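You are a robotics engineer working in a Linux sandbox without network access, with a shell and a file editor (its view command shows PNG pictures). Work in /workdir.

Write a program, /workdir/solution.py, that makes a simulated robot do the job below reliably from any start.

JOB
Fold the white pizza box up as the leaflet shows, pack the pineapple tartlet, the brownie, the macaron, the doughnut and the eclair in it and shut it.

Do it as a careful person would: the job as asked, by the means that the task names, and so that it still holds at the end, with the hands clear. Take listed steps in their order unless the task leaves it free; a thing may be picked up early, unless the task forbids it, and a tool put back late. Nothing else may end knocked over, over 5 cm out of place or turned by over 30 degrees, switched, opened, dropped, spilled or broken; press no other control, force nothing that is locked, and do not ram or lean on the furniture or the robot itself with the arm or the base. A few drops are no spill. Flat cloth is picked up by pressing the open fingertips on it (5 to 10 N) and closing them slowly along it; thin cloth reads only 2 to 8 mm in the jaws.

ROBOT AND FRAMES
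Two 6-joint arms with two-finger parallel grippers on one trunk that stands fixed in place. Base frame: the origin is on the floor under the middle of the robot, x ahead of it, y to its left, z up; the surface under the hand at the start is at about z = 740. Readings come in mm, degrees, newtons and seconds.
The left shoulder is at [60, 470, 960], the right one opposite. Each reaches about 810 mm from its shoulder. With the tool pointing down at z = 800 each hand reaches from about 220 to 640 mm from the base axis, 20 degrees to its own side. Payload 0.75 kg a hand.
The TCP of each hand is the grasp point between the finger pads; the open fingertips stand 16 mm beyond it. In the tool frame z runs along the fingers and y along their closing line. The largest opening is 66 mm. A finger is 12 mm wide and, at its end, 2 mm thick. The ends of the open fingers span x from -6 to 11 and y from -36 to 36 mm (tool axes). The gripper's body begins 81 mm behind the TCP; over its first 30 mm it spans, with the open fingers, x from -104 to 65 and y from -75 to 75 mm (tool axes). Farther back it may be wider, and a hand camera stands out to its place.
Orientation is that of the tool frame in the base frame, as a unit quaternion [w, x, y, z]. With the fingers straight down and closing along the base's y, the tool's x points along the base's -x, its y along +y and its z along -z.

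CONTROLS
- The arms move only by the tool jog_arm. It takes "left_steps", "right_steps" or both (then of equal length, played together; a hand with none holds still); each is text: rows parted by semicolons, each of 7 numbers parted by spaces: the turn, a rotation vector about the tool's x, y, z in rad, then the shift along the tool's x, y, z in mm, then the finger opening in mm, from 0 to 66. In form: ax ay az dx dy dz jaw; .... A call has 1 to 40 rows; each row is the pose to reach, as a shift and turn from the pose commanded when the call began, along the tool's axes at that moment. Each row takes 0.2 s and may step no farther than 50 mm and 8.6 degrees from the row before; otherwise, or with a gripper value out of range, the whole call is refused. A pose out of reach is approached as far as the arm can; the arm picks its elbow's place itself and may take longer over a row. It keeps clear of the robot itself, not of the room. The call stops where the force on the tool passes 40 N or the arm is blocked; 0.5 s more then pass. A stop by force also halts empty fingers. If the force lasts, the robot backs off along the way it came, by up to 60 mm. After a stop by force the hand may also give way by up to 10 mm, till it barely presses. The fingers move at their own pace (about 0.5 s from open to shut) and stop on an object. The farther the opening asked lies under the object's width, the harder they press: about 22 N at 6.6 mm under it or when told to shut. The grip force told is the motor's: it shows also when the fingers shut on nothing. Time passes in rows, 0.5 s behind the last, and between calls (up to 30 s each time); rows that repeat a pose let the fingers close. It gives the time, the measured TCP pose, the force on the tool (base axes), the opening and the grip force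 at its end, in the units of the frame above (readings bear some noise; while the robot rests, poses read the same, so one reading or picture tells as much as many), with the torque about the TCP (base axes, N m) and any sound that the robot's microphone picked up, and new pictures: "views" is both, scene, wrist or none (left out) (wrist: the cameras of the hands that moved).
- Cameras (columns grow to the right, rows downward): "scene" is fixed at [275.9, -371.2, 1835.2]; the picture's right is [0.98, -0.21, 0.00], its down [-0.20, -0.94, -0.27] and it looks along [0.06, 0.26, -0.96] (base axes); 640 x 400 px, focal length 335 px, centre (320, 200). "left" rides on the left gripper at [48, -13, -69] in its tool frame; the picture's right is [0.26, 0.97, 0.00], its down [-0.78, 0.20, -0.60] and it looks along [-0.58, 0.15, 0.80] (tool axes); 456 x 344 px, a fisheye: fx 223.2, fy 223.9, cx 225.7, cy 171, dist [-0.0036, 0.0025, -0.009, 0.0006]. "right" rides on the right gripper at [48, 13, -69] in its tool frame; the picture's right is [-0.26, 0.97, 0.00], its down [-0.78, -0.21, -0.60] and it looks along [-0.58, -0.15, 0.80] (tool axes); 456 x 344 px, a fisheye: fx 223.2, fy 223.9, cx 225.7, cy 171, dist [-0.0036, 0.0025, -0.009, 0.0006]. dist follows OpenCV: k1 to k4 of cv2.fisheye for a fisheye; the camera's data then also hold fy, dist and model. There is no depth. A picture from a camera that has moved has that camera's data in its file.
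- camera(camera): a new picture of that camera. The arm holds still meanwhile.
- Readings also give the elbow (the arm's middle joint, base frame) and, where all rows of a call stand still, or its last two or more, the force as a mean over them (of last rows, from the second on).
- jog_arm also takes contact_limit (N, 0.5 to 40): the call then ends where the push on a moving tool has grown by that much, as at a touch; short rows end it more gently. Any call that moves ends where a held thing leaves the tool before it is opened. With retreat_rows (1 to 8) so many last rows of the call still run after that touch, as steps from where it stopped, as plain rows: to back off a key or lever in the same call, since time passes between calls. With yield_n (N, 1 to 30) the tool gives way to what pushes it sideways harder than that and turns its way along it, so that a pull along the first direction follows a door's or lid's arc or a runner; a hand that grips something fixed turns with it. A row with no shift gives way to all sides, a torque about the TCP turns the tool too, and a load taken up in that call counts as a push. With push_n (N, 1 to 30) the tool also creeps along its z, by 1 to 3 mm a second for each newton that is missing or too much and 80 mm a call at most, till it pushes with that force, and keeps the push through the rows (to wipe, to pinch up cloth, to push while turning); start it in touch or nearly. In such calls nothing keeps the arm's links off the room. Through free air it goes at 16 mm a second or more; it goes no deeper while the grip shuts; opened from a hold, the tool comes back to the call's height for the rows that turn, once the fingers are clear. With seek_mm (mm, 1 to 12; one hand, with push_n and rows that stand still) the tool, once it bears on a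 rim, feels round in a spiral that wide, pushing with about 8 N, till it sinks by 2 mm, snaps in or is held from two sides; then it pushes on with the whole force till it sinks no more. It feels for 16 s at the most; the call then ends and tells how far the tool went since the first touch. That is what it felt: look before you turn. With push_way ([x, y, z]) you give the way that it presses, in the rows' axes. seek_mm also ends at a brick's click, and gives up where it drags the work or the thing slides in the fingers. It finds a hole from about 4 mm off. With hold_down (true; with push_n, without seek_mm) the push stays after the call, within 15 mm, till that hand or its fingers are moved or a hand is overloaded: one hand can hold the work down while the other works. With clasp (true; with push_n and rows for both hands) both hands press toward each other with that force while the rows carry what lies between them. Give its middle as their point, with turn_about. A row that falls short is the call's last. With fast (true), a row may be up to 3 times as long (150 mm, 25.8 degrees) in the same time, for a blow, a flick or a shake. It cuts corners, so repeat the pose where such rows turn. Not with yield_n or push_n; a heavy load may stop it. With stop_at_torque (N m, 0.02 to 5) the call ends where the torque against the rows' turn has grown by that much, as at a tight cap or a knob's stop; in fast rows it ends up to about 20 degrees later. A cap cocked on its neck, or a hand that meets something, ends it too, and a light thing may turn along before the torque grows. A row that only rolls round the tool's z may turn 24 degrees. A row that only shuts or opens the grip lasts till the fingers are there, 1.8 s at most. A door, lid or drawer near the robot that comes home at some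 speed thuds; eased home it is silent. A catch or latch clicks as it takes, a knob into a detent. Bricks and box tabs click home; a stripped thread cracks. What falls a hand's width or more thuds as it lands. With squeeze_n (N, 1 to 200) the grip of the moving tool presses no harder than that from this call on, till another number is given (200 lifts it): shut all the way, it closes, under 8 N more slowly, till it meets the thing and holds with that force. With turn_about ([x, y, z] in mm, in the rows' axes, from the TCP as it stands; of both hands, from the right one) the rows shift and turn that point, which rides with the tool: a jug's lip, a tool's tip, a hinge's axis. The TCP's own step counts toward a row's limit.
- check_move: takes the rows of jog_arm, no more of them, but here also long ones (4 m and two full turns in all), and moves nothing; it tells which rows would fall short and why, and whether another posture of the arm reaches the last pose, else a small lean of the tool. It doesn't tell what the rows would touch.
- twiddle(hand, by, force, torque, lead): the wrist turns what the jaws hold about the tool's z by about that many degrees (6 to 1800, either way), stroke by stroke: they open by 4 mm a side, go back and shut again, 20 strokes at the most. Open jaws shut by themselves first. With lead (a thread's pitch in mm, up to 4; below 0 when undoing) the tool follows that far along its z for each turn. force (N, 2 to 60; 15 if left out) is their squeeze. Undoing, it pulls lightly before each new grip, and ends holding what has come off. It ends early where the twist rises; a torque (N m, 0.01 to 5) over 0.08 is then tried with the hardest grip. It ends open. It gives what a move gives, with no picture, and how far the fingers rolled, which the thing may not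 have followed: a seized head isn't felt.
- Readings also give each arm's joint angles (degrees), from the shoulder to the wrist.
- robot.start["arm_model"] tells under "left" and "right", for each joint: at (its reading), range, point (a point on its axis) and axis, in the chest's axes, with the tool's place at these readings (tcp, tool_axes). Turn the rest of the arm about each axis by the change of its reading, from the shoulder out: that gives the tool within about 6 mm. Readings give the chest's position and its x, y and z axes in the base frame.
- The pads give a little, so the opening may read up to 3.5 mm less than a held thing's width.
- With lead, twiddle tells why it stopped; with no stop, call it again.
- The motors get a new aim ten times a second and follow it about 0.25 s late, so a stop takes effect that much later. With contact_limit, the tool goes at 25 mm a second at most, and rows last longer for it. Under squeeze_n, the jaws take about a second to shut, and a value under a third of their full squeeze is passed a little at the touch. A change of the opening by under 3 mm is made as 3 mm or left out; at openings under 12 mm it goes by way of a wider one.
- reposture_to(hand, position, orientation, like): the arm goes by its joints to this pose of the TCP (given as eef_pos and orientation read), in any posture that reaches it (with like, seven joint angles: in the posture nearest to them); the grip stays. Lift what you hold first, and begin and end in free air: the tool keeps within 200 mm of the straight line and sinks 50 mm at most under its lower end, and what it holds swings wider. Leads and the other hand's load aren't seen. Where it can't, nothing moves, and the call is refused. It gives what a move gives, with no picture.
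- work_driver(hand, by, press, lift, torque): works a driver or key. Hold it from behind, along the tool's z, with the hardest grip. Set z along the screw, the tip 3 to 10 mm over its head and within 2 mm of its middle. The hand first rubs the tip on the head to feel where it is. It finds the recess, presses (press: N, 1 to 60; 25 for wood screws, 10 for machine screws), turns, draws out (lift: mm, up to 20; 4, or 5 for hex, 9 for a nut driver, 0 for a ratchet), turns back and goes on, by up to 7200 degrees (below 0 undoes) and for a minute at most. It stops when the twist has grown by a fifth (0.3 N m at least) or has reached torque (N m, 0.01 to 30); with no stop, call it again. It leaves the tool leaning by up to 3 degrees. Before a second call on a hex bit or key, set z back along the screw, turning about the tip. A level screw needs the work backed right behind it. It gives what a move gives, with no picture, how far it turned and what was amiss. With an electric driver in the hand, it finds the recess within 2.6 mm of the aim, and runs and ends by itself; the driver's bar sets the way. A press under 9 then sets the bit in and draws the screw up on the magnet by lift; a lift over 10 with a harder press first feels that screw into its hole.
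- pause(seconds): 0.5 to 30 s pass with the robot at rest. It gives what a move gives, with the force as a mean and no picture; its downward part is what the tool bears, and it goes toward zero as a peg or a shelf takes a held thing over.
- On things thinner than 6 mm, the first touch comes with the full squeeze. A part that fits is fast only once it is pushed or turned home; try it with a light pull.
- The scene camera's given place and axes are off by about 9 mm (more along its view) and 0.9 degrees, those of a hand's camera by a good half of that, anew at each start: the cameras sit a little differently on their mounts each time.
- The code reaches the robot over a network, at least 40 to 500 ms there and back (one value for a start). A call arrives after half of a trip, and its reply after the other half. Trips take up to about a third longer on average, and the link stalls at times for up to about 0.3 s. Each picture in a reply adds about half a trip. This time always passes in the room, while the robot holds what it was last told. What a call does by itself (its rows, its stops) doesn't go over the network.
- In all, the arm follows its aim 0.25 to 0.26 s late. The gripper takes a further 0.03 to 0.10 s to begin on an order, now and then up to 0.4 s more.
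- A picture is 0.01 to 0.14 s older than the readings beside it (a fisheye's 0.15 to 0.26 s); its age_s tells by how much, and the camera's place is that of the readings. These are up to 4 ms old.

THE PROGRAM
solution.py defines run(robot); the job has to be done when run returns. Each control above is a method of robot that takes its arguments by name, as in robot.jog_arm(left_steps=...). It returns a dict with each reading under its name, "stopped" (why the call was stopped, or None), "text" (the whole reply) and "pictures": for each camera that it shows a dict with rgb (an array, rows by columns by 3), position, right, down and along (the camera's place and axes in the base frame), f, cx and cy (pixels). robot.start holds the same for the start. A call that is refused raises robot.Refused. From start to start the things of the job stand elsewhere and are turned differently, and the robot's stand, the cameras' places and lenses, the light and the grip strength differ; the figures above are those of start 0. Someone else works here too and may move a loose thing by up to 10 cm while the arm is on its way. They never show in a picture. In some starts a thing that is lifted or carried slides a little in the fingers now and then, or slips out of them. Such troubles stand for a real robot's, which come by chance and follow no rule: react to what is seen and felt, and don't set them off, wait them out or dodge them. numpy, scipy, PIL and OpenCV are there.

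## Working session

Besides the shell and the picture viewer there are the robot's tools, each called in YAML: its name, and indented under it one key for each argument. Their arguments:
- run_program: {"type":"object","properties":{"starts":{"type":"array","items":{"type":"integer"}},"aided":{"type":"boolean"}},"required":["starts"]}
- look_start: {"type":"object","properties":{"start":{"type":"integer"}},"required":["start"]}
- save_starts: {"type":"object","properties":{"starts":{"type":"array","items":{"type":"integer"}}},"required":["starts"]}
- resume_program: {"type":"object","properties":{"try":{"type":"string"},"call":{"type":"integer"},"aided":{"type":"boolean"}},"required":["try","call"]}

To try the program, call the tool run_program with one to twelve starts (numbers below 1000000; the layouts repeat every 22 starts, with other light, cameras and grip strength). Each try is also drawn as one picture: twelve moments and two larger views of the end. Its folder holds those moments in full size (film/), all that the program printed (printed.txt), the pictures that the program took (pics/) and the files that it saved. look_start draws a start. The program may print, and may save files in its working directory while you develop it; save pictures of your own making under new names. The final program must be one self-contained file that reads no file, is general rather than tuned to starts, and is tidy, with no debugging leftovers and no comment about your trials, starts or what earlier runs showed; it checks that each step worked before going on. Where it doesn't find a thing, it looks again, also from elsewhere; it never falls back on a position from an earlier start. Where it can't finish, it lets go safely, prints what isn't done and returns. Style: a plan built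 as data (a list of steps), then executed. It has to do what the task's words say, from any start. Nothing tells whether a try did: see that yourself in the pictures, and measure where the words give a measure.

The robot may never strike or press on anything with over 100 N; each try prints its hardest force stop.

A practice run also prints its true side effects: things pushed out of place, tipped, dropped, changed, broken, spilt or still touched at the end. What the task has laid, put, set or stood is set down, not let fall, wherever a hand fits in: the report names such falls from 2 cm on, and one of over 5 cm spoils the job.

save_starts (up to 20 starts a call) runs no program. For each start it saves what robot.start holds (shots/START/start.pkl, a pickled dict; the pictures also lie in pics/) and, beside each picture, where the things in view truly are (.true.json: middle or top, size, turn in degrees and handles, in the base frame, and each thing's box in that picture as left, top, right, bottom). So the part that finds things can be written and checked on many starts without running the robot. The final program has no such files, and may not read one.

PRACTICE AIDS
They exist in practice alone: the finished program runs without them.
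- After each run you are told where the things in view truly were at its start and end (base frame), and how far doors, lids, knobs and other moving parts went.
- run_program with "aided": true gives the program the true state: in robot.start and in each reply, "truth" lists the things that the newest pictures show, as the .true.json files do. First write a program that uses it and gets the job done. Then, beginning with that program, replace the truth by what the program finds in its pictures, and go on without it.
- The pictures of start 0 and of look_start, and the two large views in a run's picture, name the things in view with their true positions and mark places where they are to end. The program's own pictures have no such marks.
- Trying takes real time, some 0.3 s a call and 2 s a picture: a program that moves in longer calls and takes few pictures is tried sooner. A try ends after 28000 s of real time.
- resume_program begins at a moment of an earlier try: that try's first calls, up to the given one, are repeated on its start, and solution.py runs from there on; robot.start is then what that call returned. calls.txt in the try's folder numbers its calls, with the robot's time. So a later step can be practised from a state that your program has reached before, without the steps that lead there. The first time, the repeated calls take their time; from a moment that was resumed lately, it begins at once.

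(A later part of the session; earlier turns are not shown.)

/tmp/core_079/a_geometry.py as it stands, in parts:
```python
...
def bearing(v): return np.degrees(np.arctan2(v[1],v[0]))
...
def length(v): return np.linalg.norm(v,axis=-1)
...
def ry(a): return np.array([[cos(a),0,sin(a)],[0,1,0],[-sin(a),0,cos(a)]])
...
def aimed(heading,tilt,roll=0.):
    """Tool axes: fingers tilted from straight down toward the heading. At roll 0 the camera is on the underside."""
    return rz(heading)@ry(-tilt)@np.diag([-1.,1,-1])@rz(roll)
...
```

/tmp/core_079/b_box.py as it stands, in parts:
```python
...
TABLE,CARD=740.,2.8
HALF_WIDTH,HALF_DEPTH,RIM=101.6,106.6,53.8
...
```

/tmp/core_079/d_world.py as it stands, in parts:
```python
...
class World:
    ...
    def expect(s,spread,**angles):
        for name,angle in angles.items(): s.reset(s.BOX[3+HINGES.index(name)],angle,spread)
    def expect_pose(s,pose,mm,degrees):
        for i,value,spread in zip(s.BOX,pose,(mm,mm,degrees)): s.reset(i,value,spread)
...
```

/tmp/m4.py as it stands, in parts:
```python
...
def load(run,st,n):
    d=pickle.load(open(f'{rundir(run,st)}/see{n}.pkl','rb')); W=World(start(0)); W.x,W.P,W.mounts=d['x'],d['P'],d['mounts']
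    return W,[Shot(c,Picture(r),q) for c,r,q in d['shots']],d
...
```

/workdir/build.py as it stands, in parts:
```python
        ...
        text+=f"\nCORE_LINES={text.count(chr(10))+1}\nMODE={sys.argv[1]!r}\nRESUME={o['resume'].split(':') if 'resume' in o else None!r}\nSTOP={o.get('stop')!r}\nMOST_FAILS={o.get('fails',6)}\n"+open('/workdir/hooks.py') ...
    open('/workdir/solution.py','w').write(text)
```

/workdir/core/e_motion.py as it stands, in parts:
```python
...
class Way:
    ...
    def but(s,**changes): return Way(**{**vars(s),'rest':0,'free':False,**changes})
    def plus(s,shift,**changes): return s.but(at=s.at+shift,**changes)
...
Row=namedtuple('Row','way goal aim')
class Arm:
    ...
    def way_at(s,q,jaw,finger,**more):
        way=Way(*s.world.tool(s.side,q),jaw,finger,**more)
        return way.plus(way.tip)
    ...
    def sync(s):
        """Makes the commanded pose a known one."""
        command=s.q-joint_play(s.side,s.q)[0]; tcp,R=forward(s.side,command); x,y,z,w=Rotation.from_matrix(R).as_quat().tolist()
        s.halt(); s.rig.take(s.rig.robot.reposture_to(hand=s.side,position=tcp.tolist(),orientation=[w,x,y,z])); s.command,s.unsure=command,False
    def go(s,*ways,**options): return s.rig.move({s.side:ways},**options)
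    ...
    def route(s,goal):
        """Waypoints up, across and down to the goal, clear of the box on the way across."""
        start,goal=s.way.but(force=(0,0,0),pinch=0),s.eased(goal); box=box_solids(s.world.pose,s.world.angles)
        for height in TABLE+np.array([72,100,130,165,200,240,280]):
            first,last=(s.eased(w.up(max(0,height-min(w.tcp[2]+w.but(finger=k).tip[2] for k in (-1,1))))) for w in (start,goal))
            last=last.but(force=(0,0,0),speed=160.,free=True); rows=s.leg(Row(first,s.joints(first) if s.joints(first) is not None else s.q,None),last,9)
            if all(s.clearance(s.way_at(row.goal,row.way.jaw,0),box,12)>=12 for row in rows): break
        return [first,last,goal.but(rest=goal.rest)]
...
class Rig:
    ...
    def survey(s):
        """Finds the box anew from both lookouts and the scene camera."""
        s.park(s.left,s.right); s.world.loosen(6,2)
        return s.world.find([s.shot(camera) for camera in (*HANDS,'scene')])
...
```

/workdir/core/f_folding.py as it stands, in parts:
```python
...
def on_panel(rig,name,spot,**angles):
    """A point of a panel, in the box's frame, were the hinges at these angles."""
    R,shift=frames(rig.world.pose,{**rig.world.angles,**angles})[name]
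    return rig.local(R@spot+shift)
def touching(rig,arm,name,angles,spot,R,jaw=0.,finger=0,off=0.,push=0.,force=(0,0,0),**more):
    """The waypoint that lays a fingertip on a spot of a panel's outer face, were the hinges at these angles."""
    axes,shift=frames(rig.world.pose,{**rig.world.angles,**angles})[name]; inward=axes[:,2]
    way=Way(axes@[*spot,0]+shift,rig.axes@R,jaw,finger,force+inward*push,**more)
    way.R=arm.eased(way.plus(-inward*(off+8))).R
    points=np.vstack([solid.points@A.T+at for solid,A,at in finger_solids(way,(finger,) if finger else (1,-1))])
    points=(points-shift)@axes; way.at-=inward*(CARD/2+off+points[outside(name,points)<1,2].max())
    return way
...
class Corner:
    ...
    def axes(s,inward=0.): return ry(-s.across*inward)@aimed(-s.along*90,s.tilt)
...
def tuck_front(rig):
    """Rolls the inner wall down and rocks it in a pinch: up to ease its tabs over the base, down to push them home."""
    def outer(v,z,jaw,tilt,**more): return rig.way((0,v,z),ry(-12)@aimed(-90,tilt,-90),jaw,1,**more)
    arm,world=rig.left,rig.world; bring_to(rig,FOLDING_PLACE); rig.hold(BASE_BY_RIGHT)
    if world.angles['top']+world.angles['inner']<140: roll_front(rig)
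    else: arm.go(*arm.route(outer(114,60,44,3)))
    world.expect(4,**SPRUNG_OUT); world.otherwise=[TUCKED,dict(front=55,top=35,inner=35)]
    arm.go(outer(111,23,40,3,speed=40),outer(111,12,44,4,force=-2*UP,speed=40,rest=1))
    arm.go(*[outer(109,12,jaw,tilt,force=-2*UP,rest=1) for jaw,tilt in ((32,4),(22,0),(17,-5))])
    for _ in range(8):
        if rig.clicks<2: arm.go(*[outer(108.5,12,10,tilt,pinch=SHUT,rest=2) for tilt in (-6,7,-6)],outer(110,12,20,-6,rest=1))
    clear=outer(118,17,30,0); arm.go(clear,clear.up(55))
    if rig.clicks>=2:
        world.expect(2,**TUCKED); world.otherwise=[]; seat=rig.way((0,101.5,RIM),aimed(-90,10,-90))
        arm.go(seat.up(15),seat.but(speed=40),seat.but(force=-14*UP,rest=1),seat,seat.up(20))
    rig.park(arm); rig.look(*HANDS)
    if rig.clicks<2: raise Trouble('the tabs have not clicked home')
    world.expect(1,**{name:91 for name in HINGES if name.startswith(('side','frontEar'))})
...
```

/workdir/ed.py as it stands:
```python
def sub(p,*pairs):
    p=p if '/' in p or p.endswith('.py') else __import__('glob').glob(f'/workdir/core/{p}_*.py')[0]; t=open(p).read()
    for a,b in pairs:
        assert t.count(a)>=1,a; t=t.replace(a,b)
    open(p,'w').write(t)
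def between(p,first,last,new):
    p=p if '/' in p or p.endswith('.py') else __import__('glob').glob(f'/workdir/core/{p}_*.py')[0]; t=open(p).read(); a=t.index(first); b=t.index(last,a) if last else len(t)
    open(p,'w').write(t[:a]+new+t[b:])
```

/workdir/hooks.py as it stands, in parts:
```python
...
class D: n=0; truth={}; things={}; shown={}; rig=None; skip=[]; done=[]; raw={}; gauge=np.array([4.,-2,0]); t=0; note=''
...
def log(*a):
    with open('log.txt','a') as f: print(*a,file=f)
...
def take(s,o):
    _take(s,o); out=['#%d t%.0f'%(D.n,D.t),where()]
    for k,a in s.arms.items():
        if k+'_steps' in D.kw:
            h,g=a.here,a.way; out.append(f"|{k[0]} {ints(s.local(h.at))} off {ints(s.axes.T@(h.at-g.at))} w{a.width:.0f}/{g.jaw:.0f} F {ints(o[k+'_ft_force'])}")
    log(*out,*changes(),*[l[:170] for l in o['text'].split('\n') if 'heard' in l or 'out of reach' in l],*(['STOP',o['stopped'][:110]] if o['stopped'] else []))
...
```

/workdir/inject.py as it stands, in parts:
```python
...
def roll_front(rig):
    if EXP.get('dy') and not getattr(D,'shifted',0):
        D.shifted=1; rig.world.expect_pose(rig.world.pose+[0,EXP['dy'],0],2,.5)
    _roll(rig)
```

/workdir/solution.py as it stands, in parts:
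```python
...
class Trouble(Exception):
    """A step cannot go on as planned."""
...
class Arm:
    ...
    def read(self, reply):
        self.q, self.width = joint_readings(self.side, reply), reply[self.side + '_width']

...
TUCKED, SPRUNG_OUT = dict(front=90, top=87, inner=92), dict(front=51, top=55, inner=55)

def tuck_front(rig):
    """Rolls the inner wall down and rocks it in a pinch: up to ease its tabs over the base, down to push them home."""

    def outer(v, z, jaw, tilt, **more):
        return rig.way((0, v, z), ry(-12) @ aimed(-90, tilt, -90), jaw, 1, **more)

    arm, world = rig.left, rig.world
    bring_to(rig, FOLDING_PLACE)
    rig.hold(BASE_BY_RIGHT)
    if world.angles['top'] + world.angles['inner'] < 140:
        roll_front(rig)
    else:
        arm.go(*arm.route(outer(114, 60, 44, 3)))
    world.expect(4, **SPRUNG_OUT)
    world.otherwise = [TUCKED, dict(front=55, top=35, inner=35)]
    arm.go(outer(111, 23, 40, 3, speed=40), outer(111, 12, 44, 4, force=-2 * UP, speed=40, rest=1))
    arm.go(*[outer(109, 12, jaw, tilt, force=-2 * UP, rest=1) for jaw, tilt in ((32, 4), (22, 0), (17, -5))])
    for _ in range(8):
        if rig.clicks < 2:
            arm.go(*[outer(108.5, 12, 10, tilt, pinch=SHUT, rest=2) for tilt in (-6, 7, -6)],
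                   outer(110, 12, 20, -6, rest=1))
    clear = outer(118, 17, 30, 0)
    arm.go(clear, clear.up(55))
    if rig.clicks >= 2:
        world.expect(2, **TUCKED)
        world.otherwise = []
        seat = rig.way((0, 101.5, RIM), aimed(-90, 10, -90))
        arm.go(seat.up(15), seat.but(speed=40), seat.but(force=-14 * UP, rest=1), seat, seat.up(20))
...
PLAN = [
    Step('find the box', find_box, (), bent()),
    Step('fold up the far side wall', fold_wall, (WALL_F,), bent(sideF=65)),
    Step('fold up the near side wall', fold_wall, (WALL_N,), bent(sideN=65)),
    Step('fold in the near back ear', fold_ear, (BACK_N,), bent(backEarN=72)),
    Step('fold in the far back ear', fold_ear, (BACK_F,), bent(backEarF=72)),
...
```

```bash
cd /workdir && python - <<'EOF'
from ed import *
between('f','def roll_front','TUCKED,SPRUNG_OUT','''def roll_front(rig):
    """Stands the front wall up between the fingers and rolls the inner wall over the ears.

    The fingertip wipes toward the free edge meanwhile: pulled taut, the card bends at the wall's top first.
    """
    def astride(front,roll,off,push=0.,**more):
        angles=dict(front=front,top=roll/2,inner=roll/2); height=np.interp(roll,[60,90,135],[35,30,25])
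        spot=(0,np.interp(roll,[50,140],[193,204]))
        span=on_panel(rig,'inner',(*spot,-CARD/2),**angles)-on_panel(rig,'front',(0,HALF_DEPTH+height,-CARD/2-off),**angles)
        R=ry(-np.interp(roll,[90,150],[0,12]))@aimed(-90,np.clip(bearing([-span[1],span[2]]),6,50),-90)
        return touching(rig,arm,'inner',angles,spot,R,min(52,length(span)-2),-1,push=push,**{'speed':40,**more})
    arm,world=rig.left,rig.world; front,roll=world.angles['front'],world.angles['top']+world.angles['inner']
    path=[(55,20,8),(70,28,8),(85,36,8),(88,60,5,1),(88,80,4,2),(88,100,3,4),(89,120,2,6),(89,140,1,6)]
    ready=astride(front,roll,10); world.expect(15,front=60,top=25,inner=25)
    arm.go(*arm.route(ready.plus(rig.axes@[0,45,30])),ready.plus(rig.axes@[0,25,0]),ready.but(speed=60))
    arm.go(*[astride(max(front,a),max(roll,b),*rest) for a,b,*rest in path])
''')
EOF
python build.py dev resume=086_start67:143 "stop=back wall with" fails=2; echo '{"dy":8}' > exp.json
```

```text
2076 lines; long: []
```

resume_program:
  try: "086_start67"
  call: 143
  aided: true

```text
start 67: the program ran to its end; ended at 370 s after 12 calls; force stops 0; side effects: sweets box is still touched; picture: runs/090_start67/film.png
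truly, at the start (base frame, mm): white pizza box middle [431.0, -83.0, 741.0], turned 163.0 degrees; pineapple tartlet middle [525.0, 353.0, 756.0], turned 58.0 degrees; white pizza box inside top [431.0, -84.0, 743.0], turned 163.0 degrees; brownie middle [471.0, 267.0, 755.0], turned 70.0 degrees; macaron middle [459.0, 401.0, 756.0], turned 58.0 degrees; doughnut middle [388.0, 436.0, 754.0], turned 58.0 degrees; eclair middle [367.0, 333.0, 755.0], turned 66.0 degrees; white pizza box right side middle [310.0, -46.0, 741.0], turned to 0.0 degrees (shut 90.0, open 0.0); white pizza box right front ear middle [348.0, 80.0, 741.0], turned to -0.0 degrees (shut 90.0, open 0.0); white pizza box front wall middle [469.0, 44.0, 741.0], turned to -0.0 degrees (shut 90.0, open 0.0); white pizza box wall top middle [477.0, 72.0, 741.0], turned to -0.0 degrees (shut 90.0, open 0.0); white pizza box right back ear middle [272.0, -173.0, 741.0], turned to 0.0 degrees (shut 90.0, open 0.0); white pizza box inner wall middle [486.0, 99.0, 741.0], turned to 0.0 degrees (shut 90.0, open 0.0); baking tray middle [432.0, 352.0, 746.0], turned 58.0 degrees; white pizza box back wall middle [394.0, -210.0, 741.0], turned to -0.0 degrees (shut 90.0, open 0.0); white pizza box left side middle [553.0, -119.0, 741.0], turned to 0.0 degrees (shut 90.0, open 0.0)
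truly, at the end (base frame, mm): white pizza box middle [406.0, -88.0, 741.0], turned 179.0 degrees; pineapple tartlet middle [525.0, 353.0, 756.0], turned 58.0 degrees; white pizza box inside top [406.0, -90.0, 743.0], turned 179.0 degrees; brownie middle [471.0, 267.0, 755.0], turned 70.0 degrees; macaron middle [459.0, 401.0, 756.0], turned 58.0 degrees; doughnut middle [388.0, 436.0, 754.0], turned 58.0 degrees; eclair middle [367.0, 333.0, 755.0], turned 66.0 degrees; white pizza box back wall middle [405.0, -220.0, 741.0], turned to 0.1 degrees (shut 90.0, open 0.0); white pizza box left back ear middle [477.0, -192.0, 766.0], turned to 89.8 degrees (shut 90.0, open 0.0); white pizza box right back ear middle [333.0, -190.0, 766.0], turned to 90.5 degrees (shut 90.0, open 0.0); white pizza box left side middle [507.0, -89.0, 767.0], turned to 91.3 degrees (shut 90.0, open 0.0); white pizza box right side middle [305.0, -87.0, 767.0], turned to 91.3 degrees (shut 90.0, open 0.0); white pizza box wall top middle [407.0, 15.0, 793.0], turned to 79.5 degrees (shut 90.0, open 0.0); white pizza box inner wall middle [407.0, 12.0, 769.0], turned to 99.5 degrees (shut 90.0, open 0.0); white pizza box front wall middle [407.0, 19.0, 767.0], turned to 89.6 degrees (shut 90.0, open 0.0); white pizza box lid middle [403.0, -347.0, 741.0], turned to -0.1 degrees (shut 90.0, open 0.0)
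truly, parts that move: white pizza box right side turns from 90 (shut) to 0 (open) degrees: 0 at the start, 0 to 92 on the way, 91.3 at the end; white pizza box right front ear turns from 90 (shut) to 0 (open) degrees: -0 at the start, -0 to 92.2 on the way, 89.6 at the end; white pizza box front wall turns from 90 (shut) to 0 (open) degrees: -0 at the start, -0 to 90.2 on the way, 89.6 at the end; white pizza box wall top turns from 90 (shut) to 0 (open) degrees: -0 at the start, -0 to 98.6 on the way, 79.5 at the end; white pizza box right back ear turns from 90 (shut) to 0 (open) degrees: 0 at the start, 0 to 90.6 on the way, 90.5 at the end; white pizza box inner wall turns from 90 (shut) to 0 (open) degrees: 0 at the start, 0 to 101.7 on the way, 99.5 at the end; white pizza box back wall turns from 90 (shut) to 0 (open) degrees: -0 at the start, -0 to 0.2 on the way, 0.1 at the end; white pizza box left side turns from 90 (shut) to 0 (open) degrees: 0 at the start, 0 to 91.7 on the way, 91.3 at the end
end t369 cpu1 11 steps
```

```bash
cd /workdir && cut -c1-200 runs/090_start67/log.txt
```

```text
== STEP roll the inner wall over until its tabs click at call 143
#144 t339 roll_front:1473 |l -1,173,59 off -1,1,0 w51/51 F -7,5,6
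#145 t344 roll_front:1474 |l 3,73,31 off 3,0,4 w34/33 F -8,9,8 front=90 top=99 inner=44
#146 t347 tuck_front:1495 |l 0,110,16 off 0,-1,4 w45/44 F -2,0,7 P410,-93,-1 front=88 frontEarN=90 frontEarF=90
#147 t349 tuck_front:1496 |l -5,101,20 off -5,-8,8 w21/17 F -7,8,5 P410,-92,-1 top=97 inner=63
#148 t352 tuck_front:1499 |l -3,106,15 off -3,-4,3 w20/20 F -9,15,3 top=73 inner=100
#149 t356 tuck_front:1499 |l -1,109,14 off -1,-1,2 w20/20 F -10,17,2 P408,-89,-1 top=77 inner=102
#150 t359 tuck_front:1499 |l -1,108,13 off -1,-2,1 w20/20 F -10,16,3 P406,-88,-1 top=80 inner=100 heard: click, click
#151 t360 tuck_front:1502 |l 0,117,73 off 0,-1,1 w30/30 F 0,0,-7
#152 t365 tuck_front:1507 |l 0,103,75 off 0,1,1 w0/0 F 0,0,-7
#153 t369 park:1079 |l -21,208,135 off 0,0,0 w66/66 F 9,-10,-4
  see 155 l+r 129 0.77 m88 [408.1 -82.4  -0.5] err [2.1 5.6 0.5] top=87~2(80) inner=92~2(100) 0.1s
```

```bash
cd /workdir && echo '{"dy":-7}' > exp.json
```

```text
(no output)
```

resume_program:
  try: "086_start67"
  call: 143
  aided: true

```text
start 67: the program ran to its end; ended at 363 s after 10 calls; force stops 0; side effects: sweets box is still touched; picture: runs/091_start67/film.png
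truly, at the start (base frame, mm): white pizza box middle [431.0, -83.0, 741.0], turned 163.0 degrees; pineapple tartlet middle [525.0, 353.0, 756.0], turned 58.0 degrees; white pizza box inside top [431.0, -84.0, 743.0], turned 163.0 degrees; brownie middle [471.0, 267.0, 755.0], turned 70.0 degrees; macaron middle [459.0, 401.0, 756.0], turned 58.0 degrees; doughnut middle [388.0, 436.0, 754.0], turned 58.0 degrees; eclair middle [367.0, 333.0, 755.0], turned 66.0 degrees; white pizza box right side middle [310.0, -46.0, 741.0], turned to 0.0 degrees (shut 90.0, open 0.0); white pizza box right front ear middle [348.0, 80.0, 741.0], turned to -0.0 degrees (shut 90.0, open 0.0); white pizza box front wall middle [469.0, 44.0, 741.0], turned to -0.0 degrees (shut 90.0, open 0.0); white pizza box wall top middle [477.0, 72.0, 741.0], turned to -0.0 degrees (shut 90.0, open 0.0); white pizza box right back ear middle [272.0, -173.0, 741.0], turned to 0.0 degrees (shut 90.0, open 0.0); white pizza box inner wall middle [486.0, 99.0, 741.0], turned to 0.0 degrees (shut 90.0, open 0.0); baking tray middle [432.0, 352.0, 746.0], turned 58.0 degrees; white pizza box back wall middle [394.0, -210.0, 741.0], turned to -0.0 degrees (shut 90.0, open 0.0); white pizza box left side middle [553.0, -119.0, 741.0], turned to 0.0 degrees (shut 90.0, open 0.0)
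truly, at the end (base frame, mm): white pizza box middle [411.0, -95.0, 741.0], turned 178.0 degrees; pineapple tartlet middle [525.0, 353.0, 756.0], turned 58.0 degrees; white pizza box inside top [411.0, -97.0, 743.0], turned 178.0 degrees; brownie middle [471.0, 267.0, 755.0], turned 70.0 degrees; macaron middle [459.0, 401.0, 756.0], turned 58.0 degrees; doughnut middle [388.0, 436.0, 754.0], turned 58.0 degrees; eclair middle [367.0, 333.0, 755.0], turned 66.0 degrees; white pizza box back wall middle [408.0, -227.0, 741.0], turned to 0.1 degrees (shut 90.0, open 0.0); white pizza box left back ear middle [481.0, -200.0, 766.0], turned to 89.9 degrees (shut 90.0, open 0.0); white pizza box right back ear middle [336.0, -196.0, 766.0], turned to 90.6 degrees (shut 90.0, open 0.0); white pizza box left side middle [512.0, -98.0, 767.0], turned to 91.4 degrees (shut 90.0, open 0.0); white pizza box right side middle [310.0, -92.0, 767.0], turned to 91.5 degrees (shut 90.0, open 0.0); white pizza box inner wall middle [414.0, 5.0, 768.0], turned to 96.5 degrees (shut 90.0, open 0.0); white pizza box wall top middle [414.0, 8.0, 793.0], turned to 82.7 degrees (shut 90.0, open 0.0); white pizza box front wall middle [414.0, 12.0, 767.0], turned to 89.5 degrees (shut 90.0, open 0.0); white pizza box lid middle [404.0, -354.0, 742.0], turned to -0.1 degrees (shut 90.0, open 0.0)
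truly, parts that move: white pizza box right side turns from 90 (shut) to 0 (open) degrees: 0 at the start, 0 to 92 on the way, 91.5 at the end; white pizza box right front ear turns from 90 (shut) to 0 (open) degrees: -0 at the start, -0 to 92.5 on the way, 89.6 at the end; white pizza box front wall turns from 90 (shut) to 0 (open) degrees: -0 at the start, -0 to 90.6 on the way, 89.5 at the end; white pizza box wall top turns from 90 (shut) to 0 (open) degrees: -0 at the start, -0 to 98.1 on the way, 82.7 at the end; white pizza box right back ear turns from 90 (shut) to 0 (open) degrees: 0 at the start, 0 to 90.6 on the way, 90.6 at the end; white pizza box inner wall turns from 90 (shut) to 0 (open) degrees: 0 at the start, 0 to 99.6 on the way, 96.5 at the end; white pizza box back wall turns from 90 (shut) to 0 (open) degrees: -0 at the start, -0 to 0.1 on the way, 0.1 at the end; white pizza box left side turns from 90 (shut) to 0 (open) degrees: 0 at the start, 0 to 91.7 on the way, 91.4 at the end
end t363 cpu1 11 steps
```

```bash
cd /workdir && cut -c1-200 runs/091_start67/log.txt
```

```text
== STEP roll the inner wall over until its tabs click at call 143
#144 t339 roll_front:1473 |l -1,174,59 off -1,2,0 w51/51 F -7,6,6 front=45
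#145 t344 roll_front:1474 |l 5,81,27 off 5,7,1 w32/33 F -9,14,9 front=91 top=98 inner=39
#146 t347 tuck_front:1495 |l 1,114,11 off 1,3,-1 w45/44 F -9,13,5 inner=37
#147 t349 tuck_front:1496 |l 0,114,12 off 0,5,0 w23/17 F -10,19,3 P410,-94,-1 top=86 inner=77 frontEarN=90 frontEarF=90
#148 t352 tuck_front:1499 |l 1,113,14 off 1,3,2 w21/20 F -8,15,5 P411,-95,-2 top=79 inner=100 heard: click, click
#149 t354 tuck_front:1502 |l 0,118,72 off 0,0,0 w30/30 F 1,-1,-6
#150 t359 tuck_front:1507 |l 1,102,78 off 1,0,4 w0/0 F 6,-7,-5 top=83 inner=96
#151 t363 park:1079 |l -21,223,136 off 0,1,1 w66/66 F 11,-11,-1
  see 153 l+r 128 0.75 m87 [410.8 -93.2  -1.3] err [-0.2  1.8  0.7] top=87~2(83) inner=92~2(96) 0.1s
```

```bash
cd /workdir && sed -n 150,200p runs/085_start67/calls.txt | tr '\n' ';'; cat runs/085_start67/printed.txt | cut -c1-200; cat > inject.py <<'EOF'
import json
EXP=json.load(open('/workdir/exp.json')) if os.path.exists('/workdir/exp.json') else {}
_tuck=tuck_front
def tuck_again(rig):
    if not getattr(D,'shifted',0):
        D.shifted=1; D.kw={}
        rig.take(rig.robot.pause(seconds=.5))
        for arm in rig.arms.values(): arm.row=Row(arm.way_at(arm.q,arm.width,0),arm.q,arm.q); arm.sync()
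        rig.world.expect(4,**SPRUNG_OUT); rig.world.otherwise=[TUCKED,dict(front=55,top=35,inner=35)]; rig.survey()
        if EXP.get('dy'): rig.world.expect_pose(rig.world.pose+[0,EXP['dy'],0],2,.5)
        log('ANGLES',{k:round(v) for k,v in rig.world.angles.items()})
    _tuck(rig)
PLAN[:]=[s._replace(act=tuck_again) if s.act is _tuck else s for s in PLAN]
EOF
echo '{}' > exp.json; python build.py dev resume=086_start67:143 "stop=back wall with" fails=2
```

```text
150 357.9 s jog_arm;151 361.1 s jog_arm;152 364.4 s jog_arm;153 367.7 s jog_arm;154 371.0 s jog_arm;155 374.3 s jog_arm;156 375.9 s jog_arm;157 379.7 s jog_arm;158 380.6 s reposture_to;159 381.7 s jog_arm;160 381.9 s camera;161 382.1 s camera;162 384.3 s jog_arm;163 387.0 s jog_arm;164 388.9 s jog_arm;165 390.5 s jog_arm;166 394.6 s jog_arm;167 395.5 s reposture_to;168 396.6 s jog_arm;169 396.7 s camera;170 396.9 s camera;171 397.2 s camera;172 401.5 s jog_arm;173 401.7 s camera;174 401.9 s camera;175 406.6 s jog_arm;176 413.0 s jog_arm;177 416.8 s jog_arm;178 417.6 s jog_arm;179 420.0 s jog_arm;180 421.8 s jog_arm;181 425.2 s jog_arm;182 428.7 s jog_arm;183 432.0 s jog_arm;184 435.2 s jog_arm;185 438.5 s jog_arm;186 441.8 s jog_arm;187 445.1 s jog_arm;188 448.4 s jog_arm;189 449.8 s jog_arm;190 453.7 s jog_arm;191 454.6 s reposture_to;192 455.7 s jog_arm;193 455.9 s camera;194 456.2 s camera;195 458.3 s jog_arm;196 461.1 s jog_arm;197 462.9 s jog_arm;198 464.6 s jog_arm;199 468.7 s jog_arm;200 469.6 s reposture_to;Trouble with "roll the inner wall over until its tabs click": the tabs have not clicked home
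Trouble with "roll the inner wall over until its tabs click": the tabs have not clicked home
Trouble with "roll the inner wall over until its tabs click": stopped in row 4 (left hand): the force on the tool passed its limit at 40 N (the readings are from after the stop); the commanded pose is
Trouble with "roll the inner wall over until its tabs click": stopped in row 4 (left hand): the force on the tool passed its limit at 40 N (the readings are from after the stop); the commanded pose is
Trouble with "roll the inner wall over until its tabs click": stopped in row 8 (left hand): the force on the tool passed its limit at 47 N (the readings are from after the stop); the commanded pose is
Trouble with "roll the inner wall over until its tabs click": stopped in row 4 (left hand): the force on the tool passed its limit at 40 N (the readings are from after the stop); the commanded pose is
Trouble with "roll the inner wall over until its tabs click": stopped in row 12 (right hand): the force on the tool passed its limit at 40 N (the readings are from after the stop); the commanded pose 
Trouble with "roll the inner wall over until its tabs click": stopped in row 4 (left hand): the force on the tool passed its limit at 40 N (the readings are from after the stop); the commanded pose is
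Not done: roll the inner wall over until its tabs click; fold up the back wall with the lid; fold the near wing of the lid; fold the far wing of the lid; fold the lip of the lid; look over the flaps; 
2076 lines; long: []
```

resume_program:
  try: "085_start67"
  call: 171
  aided: true

```text
start 67: the program ran to its end; ended at 548 s after 69 calls; force stops 1, the hardest at 40 N; side effects: none; picture: runs/092_start67/film.png
truly, at the start (base frame, mm): white pizza box middle [431.0, -83.0, 741.0], turned 163.0 degrees; pineapple tartlet middle [525.0, 353.0, 756.0], turned 58.0 degrees; white pizza box inside top [431.0, -84.0, 743.0], turned 163.0 degrees; brownie middle [471.0, 267.0, 755.0], turned 70.0 degrees; macaron middle [459.0, 401.0, 756.0], turned 58.0 degrees; doughnut middle [388.0, 436.0, 754.0], turned 58.0 degrees; eclair middle [367.0, 333.0, 755.0], turned 66.0 degrees; white pizza box right side middle [310.0, -46.0, 741.0], turned to 0.0 degrees (shut 90.0, open 0.0); white pizza box right front ear middle [348.0, 80.0, 741.0], turned to -0.0 degrees (shut 90.0, open 0.0); white pizza box front wall middle [469.0, 44.0, 741.0], turned to -0.0 degrees (shut 90.0, open 0.0); white pizza box wall top middle [477.0, 72.0, 741.0], turned to -0.0 degrees (shut 90.0, open 0.0); white pizza box right back ear middle [272.0, -173.0, 741.0], turned to 0.0 degrees (shut 90.0, open 0.0); white pizza box inner wall middle [486.0, 99.0, 741.0], turned to 0.0 degrees (shut 90.0, open 0.0); baking tray middle [432.0, 352.0, 746.0], turned 58.0 degrees; white pizza box back wall middle [394.0, -210.0, 741.0], turned to -0.0 degrees (shut 90.0, open 0.0); white pizza box left side middle [553.0, -119.0, 741.0], turned to 0.0 degrees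 (shut 90.0, open 0.0)
truly, at the end (base frame, mm): white pizza box middle [411.0, -93.0, 741.0], turned -180.0 degrees; pineapple tartlet middle [525.0, 353.0, 756.0], turned 58.0 degrees; white pizza box inside top [411.0, -94.0, 743.0], turned -180.0 degrees; brownie middle [471.0, 267.0, 755.0], turned 70.0 degrees; macaron middle [459.0, 401.0, 756.0], turned 58.0 degrees; doughnut middle [388.0, 436.0, 754.0], turned 58.0 degrees; eclair middle [367.0, 333.0, 755.0], turned 66.0 degrees; white pizza box wall top middle [410.0, 46.0, 785.0], turned to 30.8 degrees (shut 90.0, open 0.0); white pizza box inner wall middle [410.0, 23.0, 799.0], turned to 72.3 degrees (shut 90.0, open 0.0); white pizza box lid middle [412.0, -352.0, 742.0], turned to -0.1 degrees (shut 90.0, open 0.0); white pizza box front wall middle [410.0, 30.0, 762.0], turned to 52.1 degrees (shut 90.0, open 0.0); white pizza box right front ear middle [339.0, 11.0, 766.0], turned to 89.5 degrees (shut 90.0, open 0.0); white pizza box lid flap middle [412.0, -474.0, 742.0], turned to 0.0 degrees (shut 90.0, open 0.0); white pizza box left front ear middle [482.0, 11.0, 766.0], turned to 89.4 degrees (shut 90.0, open 0.0); white pizza box right lid wing middle [295.0, -356.0, 742.0], turned to 0.1 degrees (shut 90.0, open 0.0); white pizza box left lid wing middle [529.0, -355.0, 742.0], turned to 0.1 degrees (shut 90.0, open 0.0)
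truly, parts that move: white pizza box right side turns from 90 (shut) to 0 (open) degrees: 0 at the start, 0 to 91.9 on the way, 91.7 at the end; white pizza box right front ear turns from 90 (shut) to 0 (open) degrees: -0 at the start, -0 to 99.7 on the way, 89.5 at the end; white pizza box front wall turns from 90 (shut) to 0 (open) degrees: -0 at the start, -0 to 90.5 on the way, 52.1 at the end; white pizza box wall top turns from 90 (shut) to 0 (open) degrees: -0 at the start, -0 to 71.9 on the way, 30.8 at the end; white pizza box right back ear turns from 90 (shut) to 0 (open) degrees: 0 at the start, 0 to 90.2 on the way, 90 at the end; white pizza box inner wall turns from 90 (shut) to 0 (open) degrees: 0 at the start, 0 to 121.4 on the way, 72.3 at the end; white pizza box back wall turns from 90 (shut) to 0 (open) degrees: -0 at the start, -0 to 0.3 on the way, 0.1 at the end; white pizza box left side turns from 90 (shut) to 0 (open) degrees: 0 at the start, 0 to 92 on the way, 91.7 at the end
#166 Trouble with "roll the inner wall over until its tabs click": stopped in row 4 (left hand): the force on the tool passed its limit at 40 N (the readin
#202 Trouble with "roll the inner wall over until its tabs click": the tabs have not clicked home
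end t547 cpu3 10 steps
```

```bash
cd /workdir && cut -c1-260 runs/092_start67/log.txt
```

```text
== STEP roll the inner wall over until its tabs click at call 143
#144 t398  P413,-93,-1 front=52 top=39 inner=71 frontEarN=89 frontEarF=89
#145 t399 sync:943
#146 t400 sync:943
  see 149 l+r+s 424 0.79 m320 [412.4 -89.2  -0.4] err [-0.6  3.8  0.6] top=54~3(39) inner=54~3(71) 0.3s
ANGLES {'front': 50, 'top': 54, 'inner': 54, 'back': 0, 'lid': 0, 'lip': 0, 'sideN': 92, 'frontEarN': 92, 'backEarN': 91, 'wingN': 0, 'sideF': 92, 'frontEarF': 89, 'backEarF': 90, 'wingF': 0}
#150 t405 hold:1087 |r 0,-44,75 off 0,-2,1 w66/66 F 2,0,5
  see 152 l+r 163 0.76 m108 [412.7 -89.4  -0.3] err [-0.3  3.6  0.7] top=54~3(39) inner=54~3(71) 0.1s
#153 t410 hold:1091 |r -1,-45,3 off -1,-3,-1 w0/0 F 4,2,22
#154 t417 roll_front:1473 |l -1,106,62 off -1,1,0 w52/52 F -7,8,4
#155 t420 roll_front:1474 |l 4,75,30 off 4,2,4 w44/33 F -12,18,12 P414,-93,-1 front=72 top=8 inner=112 frontEarN=100 frontEarF=100
#156 t422 tuck_front:1495 |l 2,115,10 off 2,4,-2 w42/44 F -2,5,6 front=75 top=18 inner=101 frontEarN=92 frontEarF=90
#157 t424 tuck_front:1496 |l 0,122,10 off 0,13,-2 w41/17 F -10,18,1 P413,-92,0 top=13 inner=109
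#158 t428 tuck_front:1499 |l -2,123,10 off -2,13,-2 w41/20 F -12,21,1 P412,-92,0 top=16 inner=104
#159 t431 tuck_front:1499 |l -2,124,10 off -2,14,-2 w41/20 F -6,13,1 frontEarN=90
#160 t434 tuck_front:1499 |l -2,122,10 off -2,12,-2 w41/20 F -13,22,2
#161 t438 tuck_front:1499 |l -2,123,11 off -2,13,-1 w41/20 F -9,15,3
#162 t441 tuck_front:1499 |l -2,123,10 off -2,13,-2 w41/20 F -12,21,1
#163 t444 tuck_front:1499 |l -2,123,10 off -2,13,-2 w41/20 F -12,22,1
#164 t448 tuck_front:1499 |l -2,123,11 off -2,13,-1 w41/20 F -13,22,2 inner=102
#165 t451 tuck_front:1499 |l -2,122,11 off -2,12,-1 w41/20 F -12,22,2
#166 t452 tuck_front:1502 |l -5,127,9 off -5,9,-63 w41/30 F 2,-2,0 P410,-91,1 front=67 top=18 STOP stopped in row 4 (left hand): the force on the tool passed its limit at 40 N (the readings are from after the 
PRINT Trouble with "roll the inner wall over until its tabs click": stopped in row 4 (left hand): the force on the tool passed its limit at 40 N (the readings are from after the stop); the commanded pose is now the measured one
#167 t454 let_go:1107 |l -14,122,70 off 2,-3,7 w41/41 F -1,0,-7 |r -3,-43,3 off -3,-1,-1 w0/0 F -4,2,18 front=53 top=22 inner=58
#168 t457 release:1067 |r 2,-42,9 off 2,0,5 w0/0 F -2,-2,-6 P411,-92,1
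#169 t458 let_go:1107 |r 4,-62,65 off 2,1,6 w0/0 F 11,7,-6
#170 t462 park:1079 |l -21,216,140 off 1,0,5 w66/66 F 11,-11,0
#171 t463 sync:943
#172 t464 park:1079 |l -22,218,136 off 0,1,1 w66/66 F 0,-2,5
#173 t468 park:1079 |r 2,-279,140 off 2,0,5 w65/66 F 11,3,-1
#174 t469 sync:943
#175 t470 park:1079 |r 1,-277,135 off 0,1,0 w65/66 F 4,0,6
  see 178 l+r+s 430 0.78 m326 [409.7 -88.3   1. ] err [-1.3  3.7 -0. ] top=33~6(22) inner=33~6(58) frontEarN=92~0(89) 0.3s
== FAILED roll the inner wall over until its tabs click
== STEP roll the inner wall over until its tabs click at call 178
#179 t476 hold:1087 |r -1,-44,73 off -1,-2,-1 w65/66 F 0,0,4
  see 181 l+r 175 0.75 m118 [409.6 -88.8   1.1] err [-1.4  3.2  0.1] top=33~6(22) inner=33~6(58) frontEarN=92~0(89) 0.1s
#182 t481 hold:1091 |r 1,-45,3 off 1,-3,-1 w0/0 F 7,4,21
#183 t487 roll_front:1473 |l -2,127,77 off -2,1,0 w51/52 F -7,6,5
#184 t492 roll_front:1474 |l 1,78,22 off 1,5,-5 w34/33 F 6,-11,0 front=87 top=44 inner=105 STOP stopped in row 17 (left hand): the held thing left the tool; the commanded pose is now the measured one
#185 t492 roll_front:1474 |l 1,78,25 off 1,4,-1 w34/33 F -10,12,4 |r 1,-45,3 off 1,-3,-1 w0/0 F 7,3,14 inner=102
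#186 t495 tuck_front:1495 |l 3,111,18 off 3,0,6 w42/44 F 0,1,5 front=83 top=41 inner=93
#187 t497 tuck_front:1496 |l -2,112,13 off -2,3,1 w18/17 F 2,-4,1 P408,-90,1 front=90 top=48 inner=121 STOP stopped in row 6 (left hand): the held thing left the tool; the commanded pose is now the measured one
#188 t499 tuck_front:1496 |l -1,111,14 off -1,2,2 w17/17 F -9,14,4 |r -2,-44,3 off -2,-2,-1 w0/0 F 1,1,18 P408,-91,1
#189 t502 tuck_front:1499 |l 1,109,18 off 1,-1,6 w21/20 F -13,21,4 P410,-92,0 top=50 inner=113
#190 t505 tuck_front:1499 |l 2,109,20 off 2,-1,8 w21/20 F -13,20,6 P411,-92,0
#191 t508 tuck_front:1499 |l 2,108,21 off 2,-2,9 w21/20 F -10,17,5
#192 t512 tuck_front:1499 |l 2,108,21 off 2,-2,9 w20/20 F -12,20,6 P411,-93,0 inner=112
#193 t515 tuck_front:1499 |l 1,108,22 off 1,-2,10 w21/20 F -12,21,5 P410,-92,0
#194 t518 tuck_front:1499 |l 2,108,22 off 2,-2,10 w20/20 F -12,18,4 P411,-93,0
#195 t522 tuck_front:1499 |l 1,109,21 off 1,-1,9 w21/20 F -13,20,5 P411,-92,0
#196 t525 tuck_front:1499 |l 1,109,21 off 1,-1,9 w20/20 F -11,18,5 P411,-93,0
#197 t526 tuck_front:1502 |l 2,117,79 off 2,-1,7 w30/30 F 0,0,-8 front=52 top=31 inner=72
#198 t530 park:1079 |l -13,215,141 off 1,-1,6 w66/66 F 11,-12,-1
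#199 t531 sync:943
#200 t532 park:1079 |l -14,217,137 off 0,1,2 w66/66 F 1,-2,5
  see 202 l+r 134 0.75 m80 [410.  -89.7   0.8] err [-1.   3.3  0.8] top=51~3(31) inner=51~3(72) 0.2s
PRINT Trouble with "roll the inner wall over until its tabs click": the tabs have not clicked home
#203 t535 let_go:1107 |l -17,225,193 off -2,2,1 w66/66 F 1,-1,-6
#204 t538 release:1067 |r 3,-41,10 off 4,0,6 w0/0 F -2,-2,-7
#205 t540 let_go:1107 |r 4,-60,66 off 2,2,6 w0/0 F 10,8,-5
#206 t541 park:1079 |l -15,218,136 off 0,1,1 w66/66 F 1,-1,4
#207 t545 park:1079 |r -1,-277,138 off 1,1,3 w66/66 F 13,4,-1
#208 t546 sync:943
#209 t547 park:1079 |r -3,-279,135 off -1,-1,0 w66/66 F 1,1,4
  see 212 l+r+s 431 0.80 m337 [408.9 -89.1   0.6] err [-2.1  3.9  0.6] top=51~3(31) inner=51~3(72) 0.1s
== FAILED roll the inner wall over until its tabs click
```

```bash
cd /workdir && python - <<'EOF'
from ed import *
between('f','def roll_front','TUCKED,SPRUNG_OUT','''def roll_front(rig):
    """Stands the front wall up between the fingers and rolls the inner wall over the ears.

    The fingertip wipes toward the free edge meanwhile: pulled taut, the card bends at the wall's top first.
    """
    def astride(front,roll,push=0.,wider=0.,**more):
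        angles=dict(front=front,top=roll/2,inner=roll/2); height=np.interp(roll,[60,90,135],[35,30,25])
        spot=(0,np.interp(roll,[first+30,140],[193,204])); off=wider+np.interp(roll,[36,60,140],[8,5,1])
        span=on_panel(rig,'inner',(*spot,-CARD/2),**angles)-on_panel(rig,'front',(0,HALF_DEPTH+height,-CARD/2-off),**angles)
        R=ry(-np.interp(roll,[90,150],[0,12]))@aimed(-90,np.clip(bearing([-span[1],span[2]]),6,50),-90)
        return touching(rig,arm,'inner',angles,spot,R,min(52,length(span)-2),-1,push=push,**{'speed':40,**more})
    arm,world=rig.left,rig.world; front,first=world.angles['front'],min(100,world.angles['top']+world.angles['inner'])
    path=[(55,20,0),(70,28,0),(85,36,0),(88,60,1),(88,80,2),(88,100,4),(89,120,6),(89,140,6)]
    ready=astride(front,first,wider=2); world.expect(15,front=60,top=25,inner=25)
    arm.go(*arm.route(ready.plus(rig.axes@[0,45,30])),ready.plus(rig.axes@[0,25,0]),ready.but(speed=60))
    arm.go(*[astride(max(front,a),max(first,b),push) for a,b,push in path])
''')
EOF
python build.py dev resume=086_start67:143 "stop=back wall with" fails=1
```

```text
2076 lines; long: []
```

resume_program:
  try: "085_start67"
  call: 171
  aided: true

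```text
start 67: the program ran to its end; ended at 472 s after 35 calls; force stops 1, the hardest at 40 N; side effects: none; picture: runs/093_start67/film.png
truly, at the start (base frame, mm): white pizza box middle [431.0, -83.0, 741.0], turned 163.0 degrees; pineapple tartlet middle [525.0, 353.0, 756.0], turned 58.0 degrees; white pizza box inside top [431.0, -84.0, 743.0], turned 163.0 degrees; brownie middle [471.0, 267.0, 755.0], turned 70.0 degrees; macaron middle [459.0, 401.0, 756.0], turned 58.0 degrees; doughnut middle [388.0, 436.0, 754.0], turned 58.0 degrees; eclair middle [367.0, 333.0, 755.0], turned 66.0 degrees; white pizza box right side middle [310.0, -46.0, 741.0], turned to 0.0 degrees (shut 90.0, open 0.0); white pizza box right front ear middle [348.0, 80.0, 741.0], turned to -0.0 degrees (shut 90.0, open 0.0); white pizza box front wall middle [469.0, 44.0, 741.0], turned to -0.0 degrees (shut 90.0, open 0.0); white pizza box wall top middle [477.0, 72.0, 741.0], turned to -0.0 degrees (shut 90.0, open 0.0); white pizza box right back ear middle [272.0, -173.0, 741.0], turned to 0.0 degrees (shut 90.0, open 0.0); white pizza box inner wall middle [486.0, 99.0, 741.0], turned to 0.0 degrees (shut 90.0, open 0.0); baking tray middle [432.0, 352.0, 746.0], turned 58.0 degrees; white pizza box back wall middle [394.0, -210.0, 741.0], turned to -0.0 degrees (shut 90.0, open 0.0); white pizza box left side middle [553.0, -119.0, 741.0], turned to 0.0 degrees (shut 90.0, open 0.0)
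truly, at the end (base frame, mm): white pizza box middle [412.0, -90.0, 741.0], turned -180.0 degrees; pineapple tartlet middle [525.0, 353.0, 756.0], turned 58.0 degrees; white pizza box inside top [412.0, -91.0, 743.0], turned -180.0 degrees; brownie middle [471.0, 267.0, 755.0], turned 70.0 degrees; macaron middle [459.0, 401.0, 756.0], turned 58.0 degrees; doughnut middle [388.0, 436.0, 754.0], turned 58.0 degrees; eclair middle [367.0, 333.0, 755.0], turned 66.0 degrees; white pizza box inner wall middle [412.0, 33.0, 806.0], turned to 59.5 degrees (shut 90.0, open 0.0); white pizza box wall top middle [412.0, 50.0, 785.0], turned to 21.8 degrees (shut 90.0, open 0.0); white pizza box lid middle [412.0, -349.0, 741.0], turned to -0.0 degrees (shut 90.0, open 0.0); white pizza box front wall middle [412.0, 33.0, 762.0], turned to 51.9 degrees (shut 90.0, open 0.0); white pizza box right front ear middle [340.0, 14.0, 766.0], turned to 89.2 degrees (shut 90.0, open 0.0); white pizza box lid flap middle [412.0, -471.0, 742.0], turned to 0.0 degrees (shut 90.0, open 0.0); white pizza box left front ear middle [483.0, 14.0, 766.0], turned to 89.2 degrees (shut 90.0, open 0.0); white pizza box right lid wing middle [294.0, -352.0, 742.0], turned to 0.1 degrees (shut 90.0, open 0.0); white pizza box left lid wing middle [529.0, -352.0, 742.0], turned to 0.1 degrees (shut 90.0, open 0.0)
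truly, parts that move: white pizza box right side turns from 90 (shut) to 0 (open) degrees: 0 at the start, 0 to 91.9 on the way, 91.9 at the end; white pizza box right front ear turns from 90 (shut) to 0 (open) degrees: -0 at the start, -0 to 94.8 on the way, 89.2 at the end; white pizza box front wall turns from 90 (shut) to 0 (open) degrees: -0 at the start, -0 to 87.1 on the way, 51.9 at the end; white pizza box wall top turns from 90 (shut) to 0 (open) degrees: -0 at the start, -0 to 52.4 on the way, 21.8 at the end; white pizza box right back ear turns from 90 (shut) to 0 (open) degrees: 0 at the start, 0 to 90.1 on the way, 90 at the end; white pizza box inner wall turns from 90 (shut) to 0 (open) degrees: 0 at the start, 0 to 119.4 on the way, 59.5 at the end; white pizza box back wall turns from 90 (shut) to 0 (open) degrees: -0 at the start, -0 to 0.2 on the way, 0 at the end; white pizza box left side turns from 90 (shut) to 0 (open) degrees: 0 at the start, 0 to 92 on the way, 91.9 at the end
#166 Trouble with "roll the inner wall over until its tabs click": stopped in row 4 (left hand): the force on the tool passed its limit at 40 N (the readin
end t472 cpu2 10 steps
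```

```bash
cd /workdir && grep -v "park\|sync\|let_go" runs/093_start67/log.txt | cut -c1-200
```

```text
== STEP roll the inner wall over until its tabs click at call 143
#144 t398  P413,-93,-1 front=52 top=39 inner=71 frontEarN=89 frontEarF=89
  see 149 l+r+s 424 0.79 m319 [412.5 -89.2  -0.4] err [-0.5  3.8  0.6] top=54~3(39) inner=54~3(71) 0.3s
ANGLES {'front': 50, 'top': 54, 'inner': 54, 'back': 0, 'lid': 0, 'lip': 0, 'sideN': 92, 'frontEarN': 92, 'backEarN': 91, 'wingN': 0, 'sideF': 92, 'frontEarF': 89, 'backEarF': 90, 'wingF': 0}
#150 t406 hold:1087 |r -2,-44,73 off -2,-2,-1 w66/66 F 0,-1,4
  see 152 l+r 164 0.77 m114 [412.5 -89.5  -0.4] err [-0.5  3.5  0.6] top=54~3(39) inner=54~3(71) 0.1s
#153 t411 hold:1091 |r -2,-43,3 off -2,-1,-1 w0/0 F 4,1,22 P414,-92,-1
#154 t417 roll_front:1473 |l -1,116,63 off -1,1,0 w44/44 F -8,6,5
#155 t421 roll_front:1474 |l 1,80,21 off 1,7,-6 w33/33 F -8,12,4 front=87 top=52 inner=98
#156 t423 tuck_front:1495 |l 0,115,12 off 0,4,0 w45/44 F 1,-1,4 front=77 top=43 inner=81
#157 t425 tuck_front:1496 |l -3,116,11 off -3,7,-1 w39/17 F -8,12,0 P413,-91,0 front=82 top=9 inner=119
#158 t429 tuck_front:1499 |l -5,119,11 off -5,9,-1 w39/20 F -13,19,2 P411,-88,0 frontEarN=95 frontEarF=95
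#159 t432 tuck_front:1499 |l -4,120,11 off -4,10,-1 w40/20 F -14,20,2 P411,-89,-1 inner=116 frontEarN=91 frontEarF=92
#160 t435 tuck_front:1499 |l -3,121,11 off -3,11,-1 w40/20 F -14,21,2 P412,-89,-1 front=81 inner=113 frontEarF=90
#161 t438 tuck_front:1499 |l -2,121,11 off -2,11,-1 w40/20 F -13,22,3 P412,-90,-1 top=11
#162 t442 tuck_front:1499 |l -2,122,11 off -2,12,-1 w40/20 F -14,21,3 front=79 inner=111
#163 t445 tuck_front:1499 |l -2,122,11 off -2,12,-1 w41/20 F -14,22,2 P413,-90,-1
#164 t448 tuck_front:1499 |l -2,123,11 off -2,13,-1 w41/20 F -13,21,0 front=77 top=13 inner=108 frontEarN=90
#165 t452 tuck_front:1499 |l -2,123,11 off -2,13,-1 w41/20 F -13,22,2
#166 t453 tuck_front:1502 |l -6,126,11 off -6,8,-61 w41/30 F 3,-4,0 P411,-89,0 front=72 STOP stopped in row 4 (left hand): the force on the tool passed its limit at 40 N (the readings are from after t
PRINT Trouble with "roll the inner wall over until its tabs click": stopped in row 4 (left hand): the force on the tool passed its limit at 40 N (the readings are from after the stop); the commanded p
#168 t458 release:1067 |r 2,-40,9 off 2,2,5 w0/0 F -3,-2,-8 P412,-90,0 front=53
  see 178 l+r+s 427 0.78 m325 [411.4 -85.9   0.3] err [-0.6  4.1  0.3] top=33~6(22) inner=33~6(60) 0.4s
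== FAILED roll the inner wall over until its tabs click
```

```bash
cd /workdir && python - <<'EOF'
from ed import *
sub('f',("""((32,4),(22,0),(17,-5))])
""","""((32,4),(22,0),(17,-5))])
    if arm.width>30: raise Trouble('the inner wall is caught by its edge')
"""))
EOF
cat > inject.py <<'EOF'
import json,inspect
EXP=json.load(open('/workdir/exp.json')) if os.path.exists('/workdir/exp.json') else {}
_tuck=tuck_front
_src=open('/workdir/solution.py').read(); _src=_src[_src.index('def tuck_front'):]; _src=_src[:_src.index('\n\n\n')]
assert '(-6, 7, -6)' in _src
exec(_src.replace('def tuck_front','def tuck_weak').replace('(-6, 7, -6)','(7, 10, 10)').replace('range(8)','range(1)').replace('20, -6','20, 8'))
def tuck_again(rig):
    D.k=getattr(D,'k',0)+1
    if D.k==2 and EXP.get('dy'): rig.world.expect_pose(rig.world.pose+[0,EXP['dy'],0],.1,.5)
    (tuck_weak if D.k==1 else _tuck)(rig)
PLAN[:]=[s._replace(act=tuck_again) if s.act is _tuck else s for s in PLAN]
EOF
echo '{}' > exp.json; python build.py dev resume=086_start67:143 "stop=back wall with" fails=3
```

```text
2078 lines; long: []
```

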